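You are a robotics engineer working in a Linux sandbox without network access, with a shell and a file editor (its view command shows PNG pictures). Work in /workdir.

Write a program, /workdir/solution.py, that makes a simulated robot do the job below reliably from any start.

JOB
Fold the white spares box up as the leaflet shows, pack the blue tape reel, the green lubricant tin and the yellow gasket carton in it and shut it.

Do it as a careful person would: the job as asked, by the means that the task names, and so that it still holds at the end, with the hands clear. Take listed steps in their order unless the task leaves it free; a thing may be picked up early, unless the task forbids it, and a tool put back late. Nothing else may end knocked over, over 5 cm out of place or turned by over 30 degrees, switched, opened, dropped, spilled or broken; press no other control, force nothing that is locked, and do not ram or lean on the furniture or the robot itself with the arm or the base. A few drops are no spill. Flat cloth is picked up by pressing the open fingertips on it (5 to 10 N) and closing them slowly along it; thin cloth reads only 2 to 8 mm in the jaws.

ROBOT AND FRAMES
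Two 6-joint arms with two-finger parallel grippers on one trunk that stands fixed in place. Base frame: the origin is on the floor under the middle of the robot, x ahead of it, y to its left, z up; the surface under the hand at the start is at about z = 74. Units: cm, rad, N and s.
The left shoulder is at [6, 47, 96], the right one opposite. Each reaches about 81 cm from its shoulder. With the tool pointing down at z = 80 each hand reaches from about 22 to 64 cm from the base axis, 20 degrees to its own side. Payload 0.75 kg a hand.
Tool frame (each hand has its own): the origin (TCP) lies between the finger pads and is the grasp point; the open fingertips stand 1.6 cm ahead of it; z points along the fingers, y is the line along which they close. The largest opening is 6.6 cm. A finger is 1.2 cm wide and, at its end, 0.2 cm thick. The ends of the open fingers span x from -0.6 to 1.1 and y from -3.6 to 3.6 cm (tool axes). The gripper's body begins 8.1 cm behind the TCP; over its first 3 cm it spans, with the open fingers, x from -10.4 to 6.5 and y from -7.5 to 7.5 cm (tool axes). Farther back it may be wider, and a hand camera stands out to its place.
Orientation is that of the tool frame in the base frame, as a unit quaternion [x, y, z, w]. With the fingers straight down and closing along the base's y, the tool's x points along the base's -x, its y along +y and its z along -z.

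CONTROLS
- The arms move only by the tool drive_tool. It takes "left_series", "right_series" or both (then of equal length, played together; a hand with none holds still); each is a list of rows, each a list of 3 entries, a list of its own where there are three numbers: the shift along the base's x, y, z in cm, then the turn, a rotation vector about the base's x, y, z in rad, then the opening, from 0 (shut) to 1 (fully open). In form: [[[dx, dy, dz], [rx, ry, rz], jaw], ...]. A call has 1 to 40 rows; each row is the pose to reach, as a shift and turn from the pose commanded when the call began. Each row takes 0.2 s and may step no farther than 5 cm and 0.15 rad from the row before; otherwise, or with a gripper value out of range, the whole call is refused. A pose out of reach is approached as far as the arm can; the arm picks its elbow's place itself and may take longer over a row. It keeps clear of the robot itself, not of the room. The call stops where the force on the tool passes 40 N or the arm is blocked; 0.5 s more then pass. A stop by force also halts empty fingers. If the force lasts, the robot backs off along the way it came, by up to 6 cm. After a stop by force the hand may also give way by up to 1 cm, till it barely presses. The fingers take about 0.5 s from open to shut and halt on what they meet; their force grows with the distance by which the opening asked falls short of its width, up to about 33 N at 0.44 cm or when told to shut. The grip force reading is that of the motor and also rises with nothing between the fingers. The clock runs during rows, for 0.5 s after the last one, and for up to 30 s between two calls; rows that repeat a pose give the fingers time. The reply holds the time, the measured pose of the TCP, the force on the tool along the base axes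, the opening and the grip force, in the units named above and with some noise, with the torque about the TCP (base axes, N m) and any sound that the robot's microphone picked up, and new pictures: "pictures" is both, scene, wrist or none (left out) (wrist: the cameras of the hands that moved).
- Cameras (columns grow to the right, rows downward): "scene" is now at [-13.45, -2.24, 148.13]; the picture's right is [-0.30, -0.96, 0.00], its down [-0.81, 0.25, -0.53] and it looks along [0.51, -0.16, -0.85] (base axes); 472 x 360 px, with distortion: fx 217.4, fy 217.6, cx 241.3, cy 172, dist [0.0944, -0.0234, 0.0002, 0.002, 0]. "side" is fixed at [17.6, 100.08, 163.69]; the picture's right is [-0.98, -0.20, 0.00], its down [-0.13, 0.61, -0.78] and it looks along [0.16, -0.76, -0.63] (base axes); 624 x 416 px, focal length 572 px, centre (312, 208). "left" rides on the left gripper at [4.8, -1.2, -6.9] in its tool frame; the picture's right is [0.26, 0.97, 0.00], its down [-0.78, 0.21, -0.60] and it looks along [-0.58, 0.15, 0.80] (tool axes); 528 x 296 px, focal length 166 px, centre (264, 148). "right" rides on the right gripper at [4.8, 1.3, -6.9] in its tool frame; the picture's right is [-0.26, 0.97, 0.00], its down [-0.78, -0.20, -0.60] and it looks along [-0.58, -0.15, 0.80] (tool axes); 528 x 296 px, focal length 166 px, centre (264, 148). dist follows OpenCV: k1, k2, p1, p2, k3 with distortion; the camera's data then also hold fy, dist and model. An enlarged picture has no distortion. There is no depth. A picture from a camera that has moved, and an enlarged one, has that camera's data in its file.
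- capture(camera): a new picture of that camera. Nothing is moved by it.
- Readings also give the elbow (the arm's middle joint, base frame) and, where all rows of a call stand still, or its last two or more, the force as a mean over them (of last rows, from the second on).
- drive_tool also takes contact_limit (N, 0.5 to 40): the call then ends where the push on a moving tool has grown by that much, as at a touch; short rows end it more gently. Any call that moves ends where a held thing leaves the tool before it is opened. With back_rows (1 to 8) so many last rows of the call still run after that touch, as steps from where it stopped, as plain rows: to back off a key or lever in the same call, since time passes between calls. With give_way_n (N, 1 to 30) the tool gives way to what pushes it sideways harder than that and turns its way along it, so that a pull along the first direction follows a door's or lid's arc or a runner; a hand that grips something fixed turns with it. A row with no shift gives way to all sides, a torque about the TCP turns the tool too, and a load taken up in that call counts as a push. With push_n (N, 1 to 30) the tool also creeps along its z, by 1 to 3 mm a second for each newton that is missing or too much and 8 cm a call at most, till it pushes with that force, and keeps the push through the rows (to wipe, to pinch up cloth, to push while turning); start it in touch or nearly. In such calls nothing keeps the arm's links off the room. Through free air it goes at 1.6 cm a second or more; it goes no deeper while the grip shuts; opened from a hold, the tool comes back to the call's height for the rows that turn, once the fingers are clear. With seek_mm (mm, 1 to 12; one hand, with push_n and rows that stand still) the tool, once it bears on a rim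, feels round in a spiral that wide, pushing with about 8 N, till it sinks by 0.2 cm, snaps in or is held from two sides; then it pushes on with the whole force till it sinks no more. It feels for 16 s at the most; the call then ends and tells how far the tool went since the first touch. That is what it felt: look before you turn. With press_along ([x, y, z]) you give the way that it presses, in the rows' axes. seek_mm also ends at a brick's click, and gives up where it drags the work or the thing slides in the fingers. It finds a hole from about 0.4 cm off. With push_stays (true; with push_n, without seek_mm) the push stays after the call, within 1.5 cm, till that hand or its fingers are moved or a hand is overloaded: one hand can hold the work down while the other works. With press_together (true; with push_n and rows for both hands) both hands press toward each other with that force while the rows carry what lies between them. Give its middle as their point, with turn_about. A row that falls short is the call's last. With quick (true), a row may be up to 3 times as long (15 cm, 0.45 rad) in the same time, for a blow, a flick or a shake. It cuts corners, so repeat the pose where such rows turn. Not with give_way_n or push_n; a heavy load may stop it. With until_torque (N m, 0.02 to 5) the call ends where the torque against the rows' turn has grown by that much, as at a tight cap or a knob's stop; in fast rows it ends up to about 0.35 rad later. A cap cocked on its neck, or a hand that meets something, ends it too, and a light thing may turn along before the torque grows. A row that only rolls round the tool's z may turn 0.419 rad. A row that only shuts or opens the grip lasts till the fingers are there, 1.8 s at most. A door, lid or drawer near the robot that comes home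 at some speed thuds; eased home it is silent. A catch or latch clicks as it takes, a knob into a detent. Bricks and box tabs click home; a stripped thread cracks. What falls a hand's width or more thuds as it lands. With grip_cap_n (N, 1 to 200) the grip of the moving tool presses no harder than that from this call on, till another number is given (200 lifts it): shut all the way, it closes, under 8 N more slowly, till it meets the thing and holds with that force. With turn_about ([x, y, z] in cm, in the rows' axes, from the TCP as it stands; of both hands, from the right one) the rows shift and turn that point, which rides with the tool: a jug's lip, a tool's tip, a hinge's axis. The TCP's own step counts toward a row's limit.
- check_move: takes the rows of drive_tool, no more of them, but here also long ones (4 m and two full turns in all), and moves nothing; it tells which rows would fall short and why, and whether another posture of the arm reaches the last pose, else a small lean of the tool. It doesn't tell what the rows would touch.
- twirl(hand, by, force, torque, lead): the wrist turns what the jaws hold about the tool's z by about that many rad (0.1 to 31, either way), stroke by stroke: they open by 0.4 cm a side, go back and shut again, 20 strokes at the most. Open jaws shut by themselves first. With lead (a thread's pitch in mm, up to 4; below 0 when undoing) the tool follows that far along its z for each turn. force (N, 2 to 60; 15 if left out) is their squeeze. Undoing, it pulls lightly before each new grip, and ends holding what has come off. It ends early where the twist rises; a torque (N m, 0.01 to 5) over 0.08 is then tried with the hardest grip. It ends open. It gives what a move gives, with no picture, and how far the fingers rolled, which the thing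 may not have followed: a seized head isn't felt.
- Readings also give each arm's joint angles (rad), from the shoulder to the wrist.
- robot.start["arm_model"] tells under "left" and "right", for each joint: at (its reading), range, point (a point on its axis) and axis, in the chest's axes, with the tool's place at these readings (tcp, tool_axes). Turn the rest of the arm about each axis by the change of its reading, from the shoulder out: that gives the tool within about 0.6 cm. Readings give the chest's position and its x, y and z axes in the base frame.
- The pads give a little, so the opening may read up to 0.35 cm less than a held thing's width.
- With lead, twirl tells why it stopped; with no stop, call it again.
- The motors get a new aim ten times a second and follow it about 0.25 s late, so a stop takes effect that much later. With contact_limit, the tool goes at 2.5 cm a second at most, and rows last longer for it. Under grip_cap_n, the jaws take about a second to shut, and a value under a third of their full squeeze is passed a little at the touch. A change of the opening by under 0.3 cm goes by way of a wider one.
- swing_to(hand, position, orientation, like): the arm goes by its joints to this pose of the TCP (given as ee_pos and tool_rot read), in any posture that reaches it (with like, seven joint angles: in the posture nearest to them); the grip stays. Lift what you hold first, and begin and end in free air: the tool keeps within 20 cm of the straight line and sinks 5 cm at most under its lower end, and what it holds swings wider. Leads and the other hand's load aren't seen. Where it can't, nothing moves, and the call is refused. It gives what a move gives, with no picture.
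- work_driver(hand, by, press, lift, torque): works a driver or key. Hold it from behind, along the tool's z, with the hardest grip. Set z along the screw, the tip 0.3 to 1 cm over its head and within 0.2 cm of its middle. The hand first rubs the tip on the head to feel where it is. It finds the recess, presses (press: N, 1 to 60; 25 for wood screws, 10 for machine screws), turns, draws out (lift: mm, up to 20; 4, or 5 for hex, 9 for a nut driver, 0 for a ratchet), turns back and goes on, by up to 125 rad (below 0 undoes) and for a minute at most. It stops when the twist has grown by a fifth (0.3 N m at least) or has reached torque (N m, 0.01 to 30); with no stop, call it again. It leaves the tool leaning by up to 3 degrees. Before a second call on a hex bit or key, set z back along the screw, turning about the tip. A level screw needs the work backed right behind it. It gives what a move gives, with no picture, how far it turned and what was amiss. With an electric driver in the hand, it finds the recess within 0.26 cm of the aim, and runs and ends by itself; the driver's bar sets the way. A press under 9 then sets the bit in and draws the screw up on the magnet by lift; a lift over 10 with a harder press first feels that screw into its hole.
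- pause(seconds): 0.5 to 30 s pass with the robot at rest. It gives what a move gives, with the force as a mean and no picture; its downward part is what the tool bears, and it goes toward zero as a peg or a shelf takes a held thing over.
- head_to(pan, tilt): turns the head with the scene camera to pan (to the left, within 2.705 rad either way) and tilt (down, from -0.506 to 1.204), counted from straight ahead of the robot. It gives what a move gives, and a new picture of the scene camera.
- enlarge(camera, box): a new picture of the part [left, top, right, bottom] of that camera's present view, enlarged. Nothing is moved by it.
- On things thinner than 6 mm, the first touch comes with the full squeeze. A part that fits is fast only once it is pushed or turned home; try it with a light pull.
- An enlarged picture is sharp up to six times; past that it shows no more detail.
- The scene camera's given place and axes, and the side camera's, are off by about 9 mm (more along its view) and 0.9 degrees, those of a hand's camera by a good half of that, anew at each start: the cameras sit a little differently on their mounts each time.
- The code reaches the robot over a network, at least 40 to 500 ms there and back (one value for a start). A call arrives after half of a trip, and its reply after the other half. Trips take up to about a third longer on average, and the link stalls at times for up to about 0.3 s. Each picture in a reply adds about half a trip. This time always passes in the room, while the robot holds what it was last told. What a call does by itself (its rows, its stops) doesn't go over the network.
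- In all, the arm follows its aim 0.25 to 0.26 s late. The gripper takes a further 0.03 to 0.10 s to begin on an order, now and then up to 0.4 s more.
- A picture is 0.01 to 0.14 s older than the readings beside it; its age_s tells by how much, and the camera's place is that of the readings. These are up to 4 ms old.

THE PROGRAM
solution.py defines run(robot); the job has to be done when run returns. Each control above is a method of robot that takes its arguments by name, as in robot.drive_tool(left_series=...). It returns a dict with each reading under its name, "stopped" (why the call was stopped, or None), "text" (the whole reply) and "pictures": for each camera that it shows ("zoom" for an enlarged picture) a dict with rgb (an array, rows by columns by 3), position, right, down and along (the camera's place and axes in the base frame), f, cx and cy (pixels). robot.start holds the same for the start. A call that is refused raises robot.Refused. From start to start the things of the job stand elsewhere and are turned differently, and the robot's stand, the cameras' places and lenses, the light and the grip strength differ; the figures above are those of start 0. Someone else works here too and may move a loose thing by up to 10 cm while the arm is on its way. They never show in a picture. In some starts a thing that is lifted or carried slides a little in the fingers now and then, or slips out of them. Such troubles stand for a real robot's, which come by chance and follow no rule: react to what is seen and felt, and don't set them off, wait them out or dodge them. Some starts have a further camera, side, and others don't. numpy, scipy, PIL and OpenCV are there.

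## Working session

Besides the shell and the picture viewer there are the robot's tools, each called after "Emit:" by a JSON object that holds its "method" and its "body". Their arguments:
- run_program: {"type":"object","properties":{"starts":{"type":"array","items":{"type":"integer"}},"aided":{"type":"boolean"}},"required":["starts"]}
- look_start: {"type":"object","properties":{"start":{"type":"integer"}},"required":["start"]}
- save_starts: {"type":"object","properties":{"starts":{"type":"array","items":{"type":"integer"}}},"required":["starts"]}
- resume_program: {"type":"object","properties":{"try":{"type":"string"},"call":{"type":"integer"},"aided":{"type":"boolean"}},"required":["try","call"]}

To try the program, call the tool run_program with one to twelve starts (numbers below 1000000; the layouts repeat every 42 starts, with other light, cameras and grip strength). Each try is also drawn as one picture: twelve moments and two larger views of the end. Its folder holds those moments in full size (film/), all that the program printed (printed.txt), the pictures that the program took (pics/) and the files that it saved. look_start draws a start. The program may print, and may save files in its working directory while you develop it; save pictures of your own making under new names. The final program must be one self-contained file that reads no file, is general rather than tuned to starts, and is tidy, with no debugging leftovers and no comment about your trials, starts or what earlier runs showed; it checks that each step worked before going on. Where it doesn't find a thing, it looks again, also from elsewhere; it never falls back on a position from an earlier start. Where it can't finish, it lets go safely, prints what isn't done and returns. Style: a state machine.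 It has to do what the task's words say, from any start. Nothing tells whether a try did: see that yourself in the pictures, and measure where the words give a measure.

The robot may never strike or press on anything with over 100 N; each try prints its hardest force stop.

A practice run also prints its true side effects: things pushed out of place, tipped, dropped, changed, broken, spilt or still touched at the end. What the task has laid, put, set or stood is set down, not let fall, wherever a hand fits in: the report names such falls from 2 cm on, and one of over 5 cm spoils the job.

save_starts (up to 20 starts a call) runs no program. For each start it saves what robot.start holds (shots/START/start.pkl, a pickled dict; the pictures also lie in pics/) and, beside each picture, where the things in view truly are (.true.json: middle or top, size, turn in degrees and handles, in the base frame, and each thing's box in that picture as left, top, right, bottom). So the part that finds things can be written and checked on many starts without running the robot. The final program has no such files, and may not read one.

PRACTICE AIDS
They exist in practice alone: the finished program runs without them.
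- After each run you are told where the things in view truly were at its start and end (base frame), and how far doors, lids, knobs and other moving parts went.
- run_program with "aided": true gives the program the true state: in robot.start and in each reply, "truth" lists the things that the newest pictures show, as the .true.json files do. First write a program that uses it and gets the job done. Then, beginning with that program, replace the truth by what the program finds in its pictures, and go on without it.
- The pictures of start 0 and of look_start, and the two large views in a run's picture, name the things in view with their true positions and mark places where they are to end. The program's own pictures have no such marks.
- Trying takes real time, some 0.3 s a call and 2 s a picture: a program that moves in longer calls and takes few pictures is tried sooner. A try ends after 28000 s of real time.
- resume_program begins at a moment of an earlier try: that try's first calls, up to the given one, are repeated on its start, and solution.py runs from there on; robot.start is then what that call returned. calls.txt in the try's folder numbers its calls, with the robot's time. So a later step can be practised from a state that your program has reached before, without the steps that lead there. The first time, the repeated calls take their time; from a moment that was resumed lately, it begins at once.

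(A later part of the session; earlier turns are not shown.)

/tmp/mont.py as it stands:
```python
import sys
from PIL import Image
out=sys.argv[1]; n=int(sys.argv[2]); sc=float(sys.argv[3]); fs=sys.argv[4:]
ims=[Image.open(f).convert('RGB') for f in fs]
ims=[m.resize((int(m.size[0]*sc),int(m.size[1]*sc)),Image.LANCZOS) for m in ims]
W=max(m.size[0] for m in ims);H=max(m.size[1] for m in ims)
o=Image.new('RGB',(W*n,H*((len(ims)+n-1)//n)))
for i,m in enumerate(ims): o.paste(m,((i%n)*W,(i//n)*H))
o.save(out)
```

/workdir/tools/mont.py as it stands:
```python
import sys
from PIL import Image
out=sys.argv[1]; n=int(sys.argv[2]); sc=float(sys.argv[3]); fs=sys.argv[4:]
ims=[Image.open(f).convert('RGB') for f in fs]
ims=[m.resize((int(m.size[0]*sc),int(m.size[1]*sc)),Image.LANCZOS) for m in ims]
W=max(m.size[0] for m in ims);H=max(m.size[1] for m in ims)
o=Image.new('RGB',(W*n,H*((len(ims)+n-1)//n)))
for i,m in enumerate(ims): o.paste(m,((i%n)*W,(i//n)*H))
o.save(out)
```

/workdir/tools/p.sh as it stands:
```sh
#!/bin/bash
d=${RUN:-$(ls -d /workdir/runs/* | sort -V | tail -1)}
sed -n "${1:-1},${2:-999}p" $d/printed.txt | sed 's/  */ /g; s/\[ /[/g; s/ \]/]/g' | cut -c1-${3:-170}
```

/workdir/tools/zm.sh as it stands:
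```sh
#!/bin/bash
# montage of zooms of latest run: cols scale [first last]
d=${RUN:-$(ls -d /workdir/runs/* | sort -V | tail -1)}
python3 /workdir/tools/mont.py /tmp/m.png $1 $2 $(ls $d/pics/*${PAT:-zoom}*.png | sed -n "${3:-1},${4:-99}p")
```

Emit:
{"method": "resume_program", "body": {"try": "033_start31", "call": 81, "aided": true}}

```text
start 31: the program ran to its end; ended at 564 s after 215 calls; force stops 0; side effects: spares box inner is still touched; picture: runs/041_start31/film.png
truly, at the start (base frame, cm): white spares box middle [33.6, -0.5, 74.1], turned -74.0 degrees; blue tape reel middle [49.9, -18.2, 74.8], turned -95.0 degrees; white spares box inside top [33.7, -0.5, 74.3], turned -74.0 degrees; green lubricant tin middle [34.8, -20.5, 74.9], turned -124.0 degrees; yellow gasket carton middle [58.3, -18.8, 74.9], turned 120.0 degrees; black diffuser middle [36.1, -34.2, 75.2], turned -90.0 degrees; black diffuser middle [27.3, -34.2, 75.2], turned -90.0 degrees; black diffuser middle [44.9, -34.2, 75.2], turned -90.0 degrees; white spares box back wall middle [41.3, 1.8, 74.1], turned to -0.0 degrees (shut 90.0, open 0.0); white spares box left side middle [30.4, 10.3, 74.1], turned to 0.0 degrees (shut 90.0, open 0.0); white spares box left back ear middle [38.1, 12.6, 74.1], turned to 0.0 degrees (shut 90.0, open 0.0); cream impeller middle [36.1, -43.0, 75.0], turned -73.0 degrees; white spares box front wall middle [25.8, -2.8, 74.1], turned to -0.0 degrees (shut 90.0, open 0.0); white spares box left front ear middle [22.4, 8.0, 74.1], turned to -0.0 degrees (shut 90.0, open 0.0); white spares box wall top middle [23.4, -3.5, 74.1], turned to -0.0 degrees (shut 90.0, open 0.0); cream impeller middle [27.3, -43.0, 75.0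], turned -90.0 degrees
truly, at the end (base frame, cm): white spares box middle [34.2, 6.0, 76.1], turned 1.0 degrees; blue tape reel middle [49.9, -18.2, 74.8], turned -95.0 degrees; white spares box inside top [34.2, 6.1, 76.2], turned 1.0 degrees; green lubricant tin middle [34.8, -20.5, 74.9], turned -124.0 degrees; yellow gasket carton middle [58.3, -18.8, 74.9], turned 120.0 degrees; white spares box inner wall middle [34.3, -3.1, 83.2], turned to 11.2 degrees (shut 90.0, open 0.0); white spares box wall top middle [34.3, -2.3, 80.9], turned to 3.8 degrees (shut 90.0, open 0.0); white spares box front wall middle [34.3, -1.0, 78.7], turned to 51.0 degrees (shut 90.0, open 0.0); white spares box left front ear middle [26.4, -0.3, 80.0], turned to 67.8 degrees (shut 90.0, open 0.0); white spares box right front ear middle [41.4, 0.2, 79.6], turned to 75.8 degrees (shut 90.0, open 0.0); white spares box right side middle [43.9, 6.4, 78.2], turned to 75.5 degrees (shut 90.0, open 0.0); white spares box right back ear middle [41.8, 13.2, 77.8], turned to 57.6 degrees (shut 90.0, open 0.0); white spares box left side middle [24.1, 6.1, 78.0], turned to 63.5 degrees (shut 90.0, open 0.0); white spares box back wall middle [34.1, 14.0, 75.1], turned to 2.3 degrees (shut 90.0, open 0.0); white spares box left back ear middle [25.8, 13.0, 78.0], turned to 57.8 degrees (shut 90.0, open 0.0); white spares box lid middle [33.9, 21.5, 74.6], turned to 2.2 degrees (shut 90.0, open 0.0)
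truly, parts that move: white spares box back wall turns from 90 (shut) to 0 (open) degrees: -0 at the start, -0 to 3.4 on the way, 2.3 at the end; white spares box left side turns from 90 (shut) to 0 (open) degrees: 0 at the start, 0 to 86.5 on the way, 63.5 at the end; white spares box left back ear turns from 90 (shut) to 0 (open) degrees: 0 at the start, -7.6 to 118.1 on the way, 57.8 at the end; white spares box front wall turns from 90 (shut) to 0 (open) degrees: -0 at the start, -0.3 to 88.6 on the way, 51 at the end; white spares box left front ear turns from 90 (shut) to 0 (open) degrees: -0 at the start, -7 to 119.1 on the way, 67.8 at the end; white spares box wall top turns from 90 (shut) to 0 (open) degrees: -0 at the start, -0 to 14.5 on the way, 3.8 at the end; white spares box right side turns from 90 (shut) to 0 (open) degrees: 13.2 at the start, 13.2 to 160.4 on the way, 75.5 at the end; white spares box right front ear turns from 90 (shut) to 0 (open) degrees: 0.2 at the start, -77.6 to 117.6 on the way, 75.8 at the end
96] [-12.41  11.65] [ 3.  3. -2.] [34.6  3. ]   see ([34.3, 3.7, 74.1], -1.0, 0) front 27 top 4 inner 12
[-14.5   5.2] [-17.22   1.61] [-14.5    5.16] [1. 2. 3.] [34.6  3. ]   see ([34.3, 3.7, 74.1], -1.0, 0) front 27 top 4 inner 12
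[-12.    5.4] [-15.09   1.78] [-12.4    5.34] [-5. -9.  6.] [34.6  3. ]   see ([34.3, 3.8, 74.1], -1.0, 0) front 25 top 7 inner 17
[-9.8  6.5] [-11.68   3.38] [-9.03  6.97] [-1. -2. -1.] [34.69  3.09]   see ([34.3, 3.8, 74.1], 0.0, 0) front 27 top 2 inner 10
[-7.5  7. ] [-10.53   2.91] [-7.72  6.62] [-3. -3.  2.] [34.69  3.09]   see ([34.3, 3.8, 74.1], 0.0, 0) front 27 top 2 inner 10
[-5.4  7. ] [-8.71  2.72] [-5.71  6.62] [-5. -8.  3.] [34.69  3.09]   see ([34.3, 3.8, 74.2], 0.0, 0) sideR 71 earFR 65 front 40 top 3 inner 10
[-4.   6.7] [-7.1   2.65] [-4.16  6.44] [ -5. -10.   2.] [34.76  3.15]   see ([34.4, 3.9, 74.1], 0.0, 0) sideL 63 earFR 76 earFL 72 front 59 top 3 inner 10
[-6.44  2.89] [-6.69  2.51] [-4.1  5.5] [-1. -8. -2.] [34.73  3.19]   see ([34.4, 3.9, 74.1], 0.0, 0) earFR 78 earFL 75 front 64 top 3 inner 10
[-6.29  2.92] [-6.36  2.54] [-3.43  4.59] [ 1. -5. -5.] [34.73  3.19]   see ([34.4, 4.0, 74.2], -1.0, 1) earFR 81 earFL 78 front 68 top 3 inner 10
[-6.2   2.93] [-5.88  3.35] [-2.9   4.49] [ -4. -11.  -1.] [34.74  3.33]   see ([34.3, 4.1, 74.5], -1.0, 3) earFR 85 earFL 83 front 78 top 3 inner 10 back 3
[-6.15  2.54] [-5.69  2.81] [-2.96  3.44] [ -4. -12.   0.] [34.77  3.35]   see ([34.4, 4.1, 74.2], -1.0, 1) earFR 87 earFL 86 front 84 top 3 inner 10 back 1
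[-6.15  1.97] [-5.53  2.59] [-3.24  3.13] [-0. -2.  4.] [34.78  3.38]   see ([34.4, 4.1, 74.1], -1.0, 0) earFR 89 earFL 89 front 88 top 3 inner 10
   STOP 285 stopped in row 2 (right hand): the held thing left the tool; the commanded pose is now the measured one
[-6.15  1.65] [-6.06  1.79] [-4.37  2.16] [-2. -3.  1.] [34.78  3.38]   see ([34.4, 4.2, 74.2], -1.0, 0) earFR 83 earFL 80 front 72 top 2 inner 8
 r [-1.39 -5.34  1.98] goal [-1.63 -5.21  1.97] F [-0. -3.  1.] w 0.21 ff 23.4
   see ([34.5, 4.5, 74.2], 0.0, 0) sideR 73 earFR 85 earFL 83 front 77 top 1 inner 8
   see ([34.5, 4.7, 74.2], 1.0, 1) front 76 top 2 inner 8
 r [-1.49 -5.21  1.91] goal [-1.5 -5.6  1.6] F [-2. -4.  8.] w 0.21 ff 23.1
   see ([34.3, 4.4, 74.1], 1.0, 0) earFR 88 earFL 88 front 87 top 2 inner 8
   see ([34.1, 5.8, 74.2], 1.0, 1) sideR 75 earFR 78 earFL 72 front 57 top 4 inner 11
   see ([34.2, 6.0, 76.1], 1.0, 8) earFR 76 earFL 68 front 51 top 4 inner 11 lid 2
== mark front call 296
```

```bash
cd /workdir; tools/p.sh 1 62 140 | grep -v pair; n=$(ls $(ls -d runs/* | tail -1)/pics/*zoom*.png | wc -l); tools/zm.sh 5 0.5 $((n-14)) $n
```

```text
 see ([32.7, 1.4, 74.1], -81.0, 0) sideR 13 sideL 79 earBL -6 earFL -6
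[44 r3.4][67 r3.4][98 r3.6][121 r3.3][141 r3.2][149 r3.3][158 r3.4] see ([33.0, 1.7, 74.1], -79.0, 0) sideR 159 earBR -70 earFR -71
 r [6.06 2.12 1.56] [1.53 2.11 6.1] goal [3.85 2. 3.82] F [9. -11. 21.] w 6.41 ff 0.0
 see ([33.0, 1.8, 74.1], -78.0, 0) earBR -78 earFR -78
 see ([32.9, 1.9, 74.2], -78.0, 0) sideR 95 earBR -44 earFR -44
 carry left 0.1 1 [-9.55 2.5 2.15] [0.19 0. -0.98]
 l [-10.05 6.22 2.3] goal [-10.12 6.18 2.15] F [-4. -3. 3.] w 0.2 ff 23.0
 see ([36.1, 3.2, 74.1], -79.0, 0) 
 l [-6.33 -4.04 2.53] goal [-6.55 -4.15 2.28] F [7. 4. 1.] w 0.22 ff 22.8
 see ([36.0, 2.9, 74.1], -79.0, 0) sideL 86 earFL 119
-0.01
 see ([35.9, 2.7, 74.1], -79.0, 0) sideL 75 earFL 52
 r [6.45 -4.24 2.48] goal [6.55 -4.15 2.28] F [3. -4. 3.] w 0.21 ff 23.2
 see ([35.8, 2.9, 74.1], -79.0, 0) sideR 87 sideL 70 earFR 118
0.05
 see ([35.6, 3.1, 74.1], -79.0, 0) sideR 92 earFR 58
 r [7.03 4.49 2.51] goal [6.79 4.15 2.55] F [3. -6. -2.] w 0.21 ff 23.4
 see ([35.6, 3.3, 74.1], -79.0, 0) sideR 82 sideL 68 earBR 118
-0.1
 see ([35.4, 3.5, 74.1], -78.0, 0) sideR 92 earBR 58
 l [-6.68 4.27 3.11] goal [-7.05 4.15 2.78] F [7. 5. 5.] w 0.19 ff 23.0
 see ([35.4, 3.3, 74.1], -78.0, 0) sideL 77 earBL 118
-0.06
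 see ([35.2, 3.0, 74.2], -78.0, 0) sideL 67 earBL 58
== mark ears call 211
 carry right 1.3 1 [9.07 0. 2.19] [0.04 0.3 -0.95]
 travel via 3 3.3 1.5
 r [2.05 8.06 2.16] goal [2.07 8.25 2.19] F [6. -9. 3.] w 0.19 ff 23.2
 see ([34.3, 2.9, 74.2], 1.0, 0) 
== mark y0 call 221
 lift inner right 3.2 [-2. -8.82 0.28] -1 7
level r [-2.01 -15.36 0.06] [-1.94 -8.88 0.32] goal [-1.99 -12.12 0.17] F [-1. -5. 26.] w 6.48 ff 0.1
level r [-2.04 -15.33 0.03] [-1.99 -8.84 0.34] goal [-2. -12.12 0.12] F [4. 5. 21.] w 6.49 ff 0.1
shut r [-1.99 -15.36 0.05] [-1.89 -9.85 0.3] goal [-2. -12.12 0.12] F [2. -0. 22.] w 5.51 ff 12.8
 r [-2.02 -15.23 0.96] [-1.93 -9.81 0.32] goal [-1.89 -12.56 0.66] F [-1. -8. 27.] w 5.45 ff 13.3
 r [-2.03 -14.88 2.07] [-1.92 -9.89 0.27] goal [-1.89 -12.36 1.29] F [-0. -12. 29.] w 5.31 ff 12.2
 r [-2. -14.09 3.03] [-1.97 -10.26 0.3] goal [-1.89 -11.93 1.9] F [0. -9. 27.] w 4.7 ff 12.5
 see ([34.2, 2.8, 74.2], 1.0, 0) top 3 inner 10
== mark lf2 call 235
[-13.95 0.45] [-14.17 0.45] [-9.53 5.08] [-3. -4. 2.] [34.55 2.75] see ([34.2, 3.5, 74.1], 0.0, 0) top 3 inner 10
[-13. 2.2] [-13.12 2.13] [-8.47 6.81] [-1. -3. -4.] [34.56 2.78] see ([34.3, 3.5, 74.1], 0.0, 0) sideR 88 front 7 top 8 inner 17
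[-11.8 4.3] [-11.72 4.4] [-7.07 9.08] [1. -4. -5.] [34.65 2.87] see ([34.3, 3.6, 74.2], 0.0, 1) sideR 81 earFR 60 front 20 top 13 inner 22
[-10. 6.] [-9.58 6.42] [-4.97 11.15] [1. -4. -4.] [34.61 2.89] see ([34.3, 3.6, 74.2], 0.0, 0) sideR 72 earFR 68 earFL 63 front 42 top 13 in
[-8. 6.6] [-7.69 6.82] [-3.05 11.52] [-3. -9. 3.] [34.61 2.9] see ([34.3, 3.7, 74.1], -1.0, 0) sideL 65 earFR 77 earFL 74 front 59 top 12 in
[-13. 6.] [-13.27 5.5] [-8.53 10.06] [4. 3. -2.] [34.66 2.96] see ([34.3, 3.7, 74.1], -1.0, 0) sideR 77 earFR 61 earFL 61 front 27 top 4 inn
[-17. 7.] [-17.03 6.96] [-12.41 11.65] [3. 3. -2.] [34.6 3.] see ([34.3, 3.7, 74.1], -1.0, 0) front 27 top 4 inner 12
[-14.5 5.2] [-17.22 1.61] [-14.5 5.16] [1. 2. 3.] [34.6 3.] see ([34.3, 3.7, 74.1], -1.0, 0) front 27 top 4 inner 12
[-12. 5.4] [-15.09 1.78] [-12.4 5.34] [-5. -9. 6.] [34.6 3.] see ([34.3, 3.8, 74.1], -1.0, 0) front 25 top 7 inner 17
[-9.8 6.5] [-11.68 3.38] [-9.03 6.97] [-1. -2. -1.] [34.69 3.09] see ([34.3, 3.8, 74.1], 0.0, 0) front 27 top 2 inner 10
[-7.5 7.] [-10.53 2.91] [-7.72 6.62] [-3. -3. 2.] [34.69 3.09] see ([34.3, 3.8, 74.1], 0.0, 0) front 27 top 2 inner 10
[-5.4 7.] [-8.71 2.72] [-5.71 6.62] [-5. -8. 3.] [34.69 3.09] see ([34.3, 3.8, 74.2], 0.0, 0) sideR 71 earFR 65 front 40 top 3 inner 10
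[-4. 6.7] [-7.1 2.65] [-4.16 6.44] [-5. -10. 2.] [34.76 3.15] see ([34.4, 3.9, 74.1], 0.0, 0) sideL 63 earFR 76 earFL 72 front 59 top 3 inne
[-6.44 2.89] [-6.69 2.51] [-4.1 5.5] [-1. -8. -2.] [34.73 3.19] see ([34.4, 3.9, 74.1], 0.0, 0) earFR 78 earFL 75 front 64 top 3 inner 10
[-6.29 2.92] [-6.36 2.54] [-3.43 4.59] [1. -5. -5.] [34.73 3.19] see ([34.4, 4.0, 74.2], -1.0, 1) earFR 81 earFL 78 front 68 top 3 inner 10
[-6.2 2.93] [-5.88 3.35] [-2.9 4.49] [-4. -11. -1.] [34.74 3.33] see ([34.3, 4.1, 74.5], -1.0, 3) earFR 85 earFL 83 front 78 top 3 inner 10 
[-6.15 2.54] [-5.69 2.81] [-2.96 3.44] [-4. -12. 0.] [34.77 3.35] see ([34.4, 4.1, 74.2], -1.0, 1) earFR 87 earFL 86 front 84 top 3 inner 10
```

View /tmp/m.png

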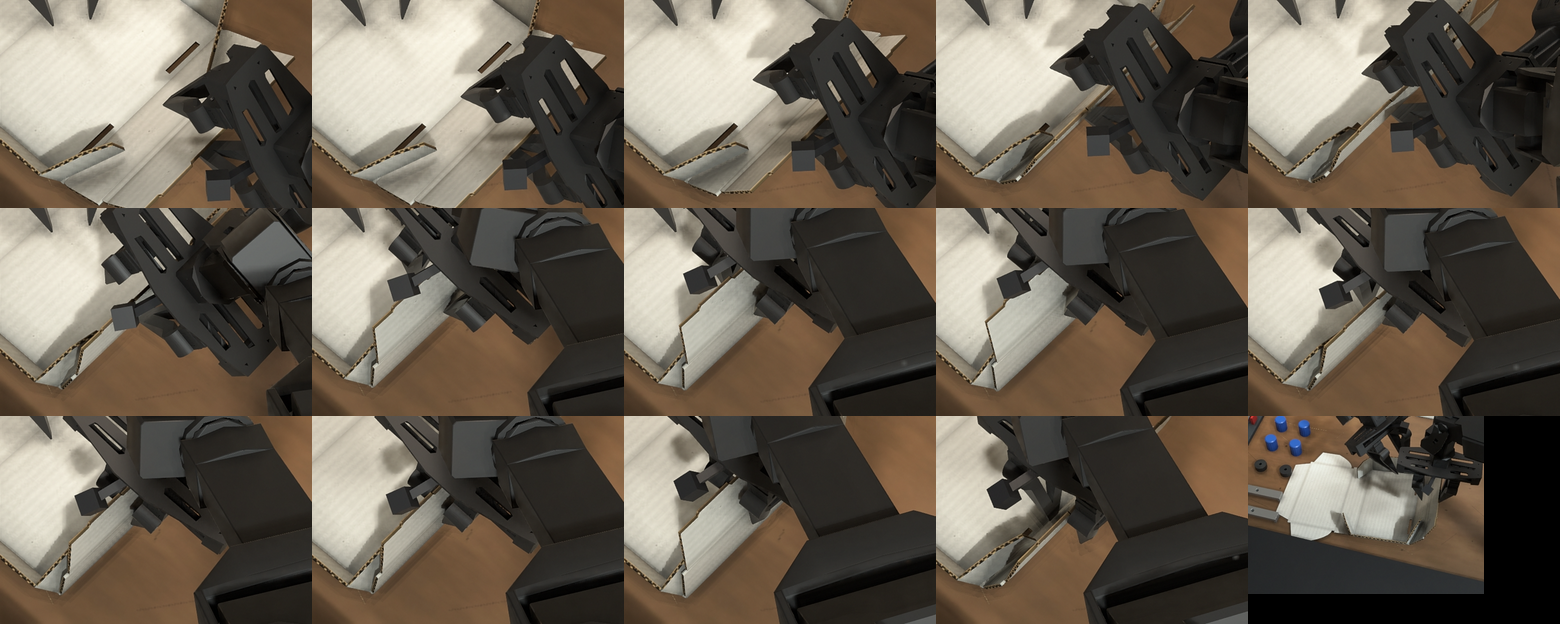

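```bash
cd /workdir; ls; wc -l src/*; cat src/head.py src/arm.py
```

```text
build.sh
cache
pics
runs
shots
solution.py
src
start0
tools
  211 src/arm.py
   42 src/base0.py
  172 src/calib.py
   71 src/dbg.py
   33 src/exp0.py
   35 src/find.py
   17 src/geom0.py
   44 src/head.py
   27 src/kin0.py
  325 src/steps.py
  292 src/vision.py
  175 src/work.py
 1444 total
"""Folds the white spares box, packs three things in it and shuts it. Units: cm, degrees for creases, else rad."""
from functools import cache
from itertools import product

import cv2
import numpy as np
from scipy.spatial.transform import Rotation as Rot

TABLE = 74.0
HANDS = ('left', 'right')
TIP = np.array([0.3, 0.0, 1.6])      # the middle of the fingertips, from the TCP in tool axes
OPENING = 6.6


class Failed(Exception):
    """A step that could not be done."""


def turn(rotvec):
    return cv2.Rodrigues(np.array(rotvec, float))[0]


def rotvec(R):
    return Rot.from_matrix(R).as_rotvec()


def unit(v):
    v = np.array(v, float)
    return v / np.linalg.norm(v)


def axes(z, x):
    """The tool's axes with the fingers along z and the hand camera's side toward x."""
    z = unit(z)
    x = unit(np.array(x, float) - z * np.dot(x, z))
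    return np.c_[x, np.cross(z, x), z]


def lean(degrees, toward):
    """The direction that leans so far from straight down toward a level direction."""
    t = np.radians(degrees)
    return np.r_[unit(toward[:2]) * np.sin(t), -np.cos(t)]




# ---------------------------------------------------------------- arms
JOINTS = [0, 1, 3, 4, 5, 6]
STIFFNESS = np.array([43, 265, 227, 10.4, 37, 10.4]) * 100      # of the joints, N cm / rad
FRICTION = np.array([4, 10, 6, 3, 2.4, 5.5]) / 1000             # how far a moving joint trails its command, rad
WEIGHT, WEIGHT_BACK = 9.3, 20.6                                 # the hand sags under this load, so far behind its tips


class Arm:
    """One arm: its kinematics, what was last commanded, and how its readings differ from the truth."""

    def __init__(self, start, hand):
        model = start['arm_model'][hand]
        chest, origin = np.array(start['chest axes']).T, np.array(start['chest position'])
        self.hand = hand
        self.home = np.array(model['at'])[JOINTS]
        self.limits = np.array(model['range'])[JOINTS] + [0.04, -0.04]
        self.points = np.array(model['point'])[JOINTS] @ chest.T + origin
        self.axes = np.array([unit(chest @ a) for a in np.array(model['axis'])[JOINTS]])
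        self.R0 = Rot.from_matrix(chest @ np.array(model['tool_axes']).T).as_matrix()
        self.p0 = chest @ model['tcp'] + origin + self.R0 @ TIP
        self.offsets = np.zeros(6)      # true joint angles less their readings
        self.mount = np.zeros(6)        # true hand camera less its given place, in tool axes
        self.read(start)
        self.jaw = min(1.0, self.width / OPENING)
        self.restart()

    def read(self, reply):
        self.q = np.array(reply[self.hand + '_joint angles'])[JOINTS] + self.offsets
        self.width = reply[self.hand + '_gripper_width']
        self.force = np.array(reply.get(self.hand + '_mean force', reply[self.hand + '_wrist_force']))
        self.tip, self.R = self.forward(self.q)[:2]

    def restart(self):
        """Begins anew from the measured pose, in which the hand is taken to bear on nothing."""
        self.goal = self.q.copy()
        self.trail = np.zeros(6)
        self.push, self.pushing = np.zeros(3), 0
        self.sent = self.command(self.q)

    def torques(self, q, force, at):
        return self.jacobian(q).T @ np.r_[force, np.cross(self.forward(q)[1] @ at, force)]

    def command(self, q, width=0.0):
        """The joint angles to command, so that the hand is at the true posture q and the finger `pushing` pushes."""
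        load = self.torques(q, self.push, [0, self.pushing * width / 2, 0]) + self.torques(q, [0, 0, WEIGHT], [0, 0, -WEIGHT_BACK])
        return q - self.offsets + self.trail * FRICTION + load / STIFFNESS

    def advance(self, q):
        self.trail = np.clip(self.trail + (q - self.goal) / 0.002, -1, 1)
        self.goal = q.copy()

    def forward(self, q):
        """Fingertip place, tool axes, and the joints' places and axes."""
        R, t, points, dirs = np.eye(3), np.zeros(3), [], []
        for point, axis, angle in zip(self.points, self.axes, q - self.home):
            points.append(R @ point + t)
            dirs.append(R @ axis)
            step = turn(axis * angle)
            t, R = t + R @ (point - step @ point), R @ step
        return R @ self.p0 + t, R @ self.R0, np.array(points), np.array(dirs)

    def jacobian(self, q):
        tip, _, points, dirs = self.forward(q)
        return np.r_[np.cross(dirs, tip - points).T, dirs.T]

    def solve(self, tip, R, seed):
        """Joint angles near the seed for this pose, or None."""
        q = np.array(seed, float)
        for _ in range(50):
            p, S, points, dirs = self.forward(q)
            error = np.r_[tip - p, 20 * rotvec(R @ S.T)]
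            if np.linalg.norm(error) < 0.02:
                return q
            J = np.r_[np.cross(dirs, p - points).T, 20 * dirs.T]
            step = np.linalg.solve(J.T @ J + 0.5 * np.eye(6), J.T @ error)
            q = np.clip(q + step * min(1, 0.4 / np.abs(step).max()), *self.limits.T)
        return None

    def posture(self, tip, R):
        """Joint angles for this pose with the elbow up and the forearm rolled least, or None."""
        wrist = tip - R[:, 2] * np.linalg.norm(self.p0 - self.points[4]) - self.points[1]
        if np.linalg.norm(wrist) > 60.0:
            return None
        was = self.points[4] - self.points[1]
        seed = np.array([0, 0.6, 1.3, 0, 1.0, 0])
        seed[0] = self.home[0] + self.axes[0, 2] * (np.arctan2(wrist[1], wrist[0]) - np.arctan2(was[1], was[0]))
        S, dirs = self.forward(seed)[1::2]
        x = S.T @ R[:, 0]
        seed[5] = np.clip(np.arctan2(x[1], x[0]) * np.sign(dirs[5] @ S[:, 2]), -2.9, 2.9)
        return self.solve(tip, R, seed)

    def finger(self, side):
        """The tip of the finger on the tool's +y (1) or -y (-1) side."""
        return self.tip + side * self.width / 2 * self.R[:, 1]

    def view(self, pic, q=None, slack=(0.12, 0.005), offsets=None):
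        """The hand camera's picture, placed where the camera truly is."""
        q = self.q if q is None else q
        tip, R = self.forward(q)[:2]
        read_tip, read_R = self.forward(q - self.offsets)[:2]
        view = View(pic, slack, tip)
        mount = turn(self.mount[3:])
        view.R = R @ mount @ read_R.T @ view.R
        view.eye = tip + R @ (self.mount[:3] + mount @ read_R.T @ (view.eye - read_tip))
        return view


class Rig:
    """Both arms. Moves are given as true joint angles."""

    def __init__(self, robot):
        self.robot = robot
        self.arms = {hand: Arm(robot.start, hand) for hand in HANDS}
        self.reply = robot.start

    def take(self, reply):
        self.reply = reply
        for arm in self.arms.values():
            arm.read(reply)
        return reply

    def play(self, series, **options):
        """Plays {arm: [(joint angles to command, jaw), ...]}; returns why it was stopped, or None."""
        count = max(len(rows) for rows in series.values())
        for first in range(0, count, 40):
            for arm, rows in series.items():
                rows = (rows + rows[-1:] * count)[first:min(first + 40, count)]
                tip0, R0 = arm.forward(arm.sent)[:2]
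                out = []
                for q, jaw in rows:
                    tip, R = arm.forward(q)[:2]
                    shift = tip - tip0 - (R - R0) @ TIP
                    out.append([shift.tolist(), rotvec(R @ R0.T).tolist(), float(np.clip(jaw, 0, 1))])
                options[arm.hand + '_series'] = out
                arm.sent, arm.jaw = rows[-1][0].copy(), rows[-1][1]
            stopped = self.take(self.robot.drive_tool(**options))['stopped']
            if stopped:
                for arm in self.arms.values():
                    if arm in series or 'force' in stopped:
                        arm.restart()
                return stopped
        return None

    def rows(self, arm, path, widths, pushes, step, hold=0):
        """Rows (joint angles to command, jaw) through true postures, none much longer than `step`."""
        def split(q0, q1, size):
            (p0, R0), (p1, R1) = arm.forward(q0)[:2], arm.forward(q1)[:2]
            n = int(np.ceil(max(np.linalg.norm(p1 - p0) / size, np.linalg.norm(rotvec(R1 @ R0.T)) / min(0.11, 0.06 * size),
                                np.abs(q1 - q0).max() / min(0.1, 0.06 * size), 1)))
            return [q0 + (q1 - q0) * i / n for i in range(1, n + 1)]

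        rows = [(arm.sent, arm.jaw)]
        for waypoint, width, arm.push in zip(path, np.broadcast_to(widths, len(path)), np.broadcast_to(pushes, (len(path), 3))):
            for q in split(arm.goal, waypoint, step):
                arm.advance(q)
                rows += [(c, width / OPENING) for c in split(rows[-1][0], arm.command(q, width or arm.width), step + 0.5)]
        return rows[1:] + rows[-1:] * hold

    def line(self, arm, poses, seed=None):
        """True joint angles along straight lines through these (tip, R); R may be None to keep it."""
        q = arm.goal if seed is None else seed
        out = []
        for tip, R in poses:
            p0, R0 = arm.forward(q)[:2]
            R = R0 if R is None else R
            spin = rotvec(R @ R0.T)
            n = int(np.ceil(max(np.linalg.norm(tip - p0) / 2.0, np.linalg.norm(spin) / 0.1, 1)))
            for i in range(1, n + 1):
                q = arm.solve(p0 + (tip - p0) * i / n, turn(spin * i / n) @ R0, q)
                if q is None:
                    raise Failed(f'the {arm.hand} hand cannot reach {np.round(tip, 1)}')
                out.append(q)
        return out

    def follow(self, arm, path, step=1.0, width=None, push=None, hold=0, **options):
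        """Goes through true joint angles; the opening to ask and the push are one for all or one for each."""
        rows = self.rows(arm, path, arm.jaw * OPENING if width is None else width, arm.push if push is None else push, step, hold)
        return self.play({arm: rows}, **options)

    def move(self, arm, *poses, **options):
        return self.follow(arm, self.line(arm, poses), **options)

    def shift(self, arm, by, **options):
        return self.move(arm, (arm.forward(arm.goal)[0] + by, None), **options)

    def anchor(self, arm):
        """Takes the measured posture for the goal of the command that stands."""
        arm.goal = arm.q.copy()
        arm.sent = arm.command(arm.q, arm.width)

    def settle(self, arm, within=0.12, tries=3):
        """Leads the command on till the fingertips are at their goal."""
        goal = arm.goal
        tip, R = arm.forward(goal)[:2]
        for _ in range(tries):
            if max(np.linalg.norm(tip - arm.tip), 8 * np.linalg.norm(rotvec(R @ arm.R.T))) < within:
                return True
            self.anchor(arm)
            self.follow(arm, [goal])
        return False

    def grip(self, arm, width, hold=1, **options):
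        return self.follow(arm, [arm.goal], width=width, hold=hold, **options)

    def bear(self, arm, force, finger=0, **options):
        """Lets the fingertips, or the one on this side, push with this force where they are."""
        arm.trail = np.clip(arm.trail + arm.torques(arm.goal, force - arm.push, np.zeros(3)) / STIFFNESS / FRICTION, -1, 1)
        arm.push, arm.pushing = np.array(force, float), finger
        return self.follow(arm, [arm.goal], **options)
```

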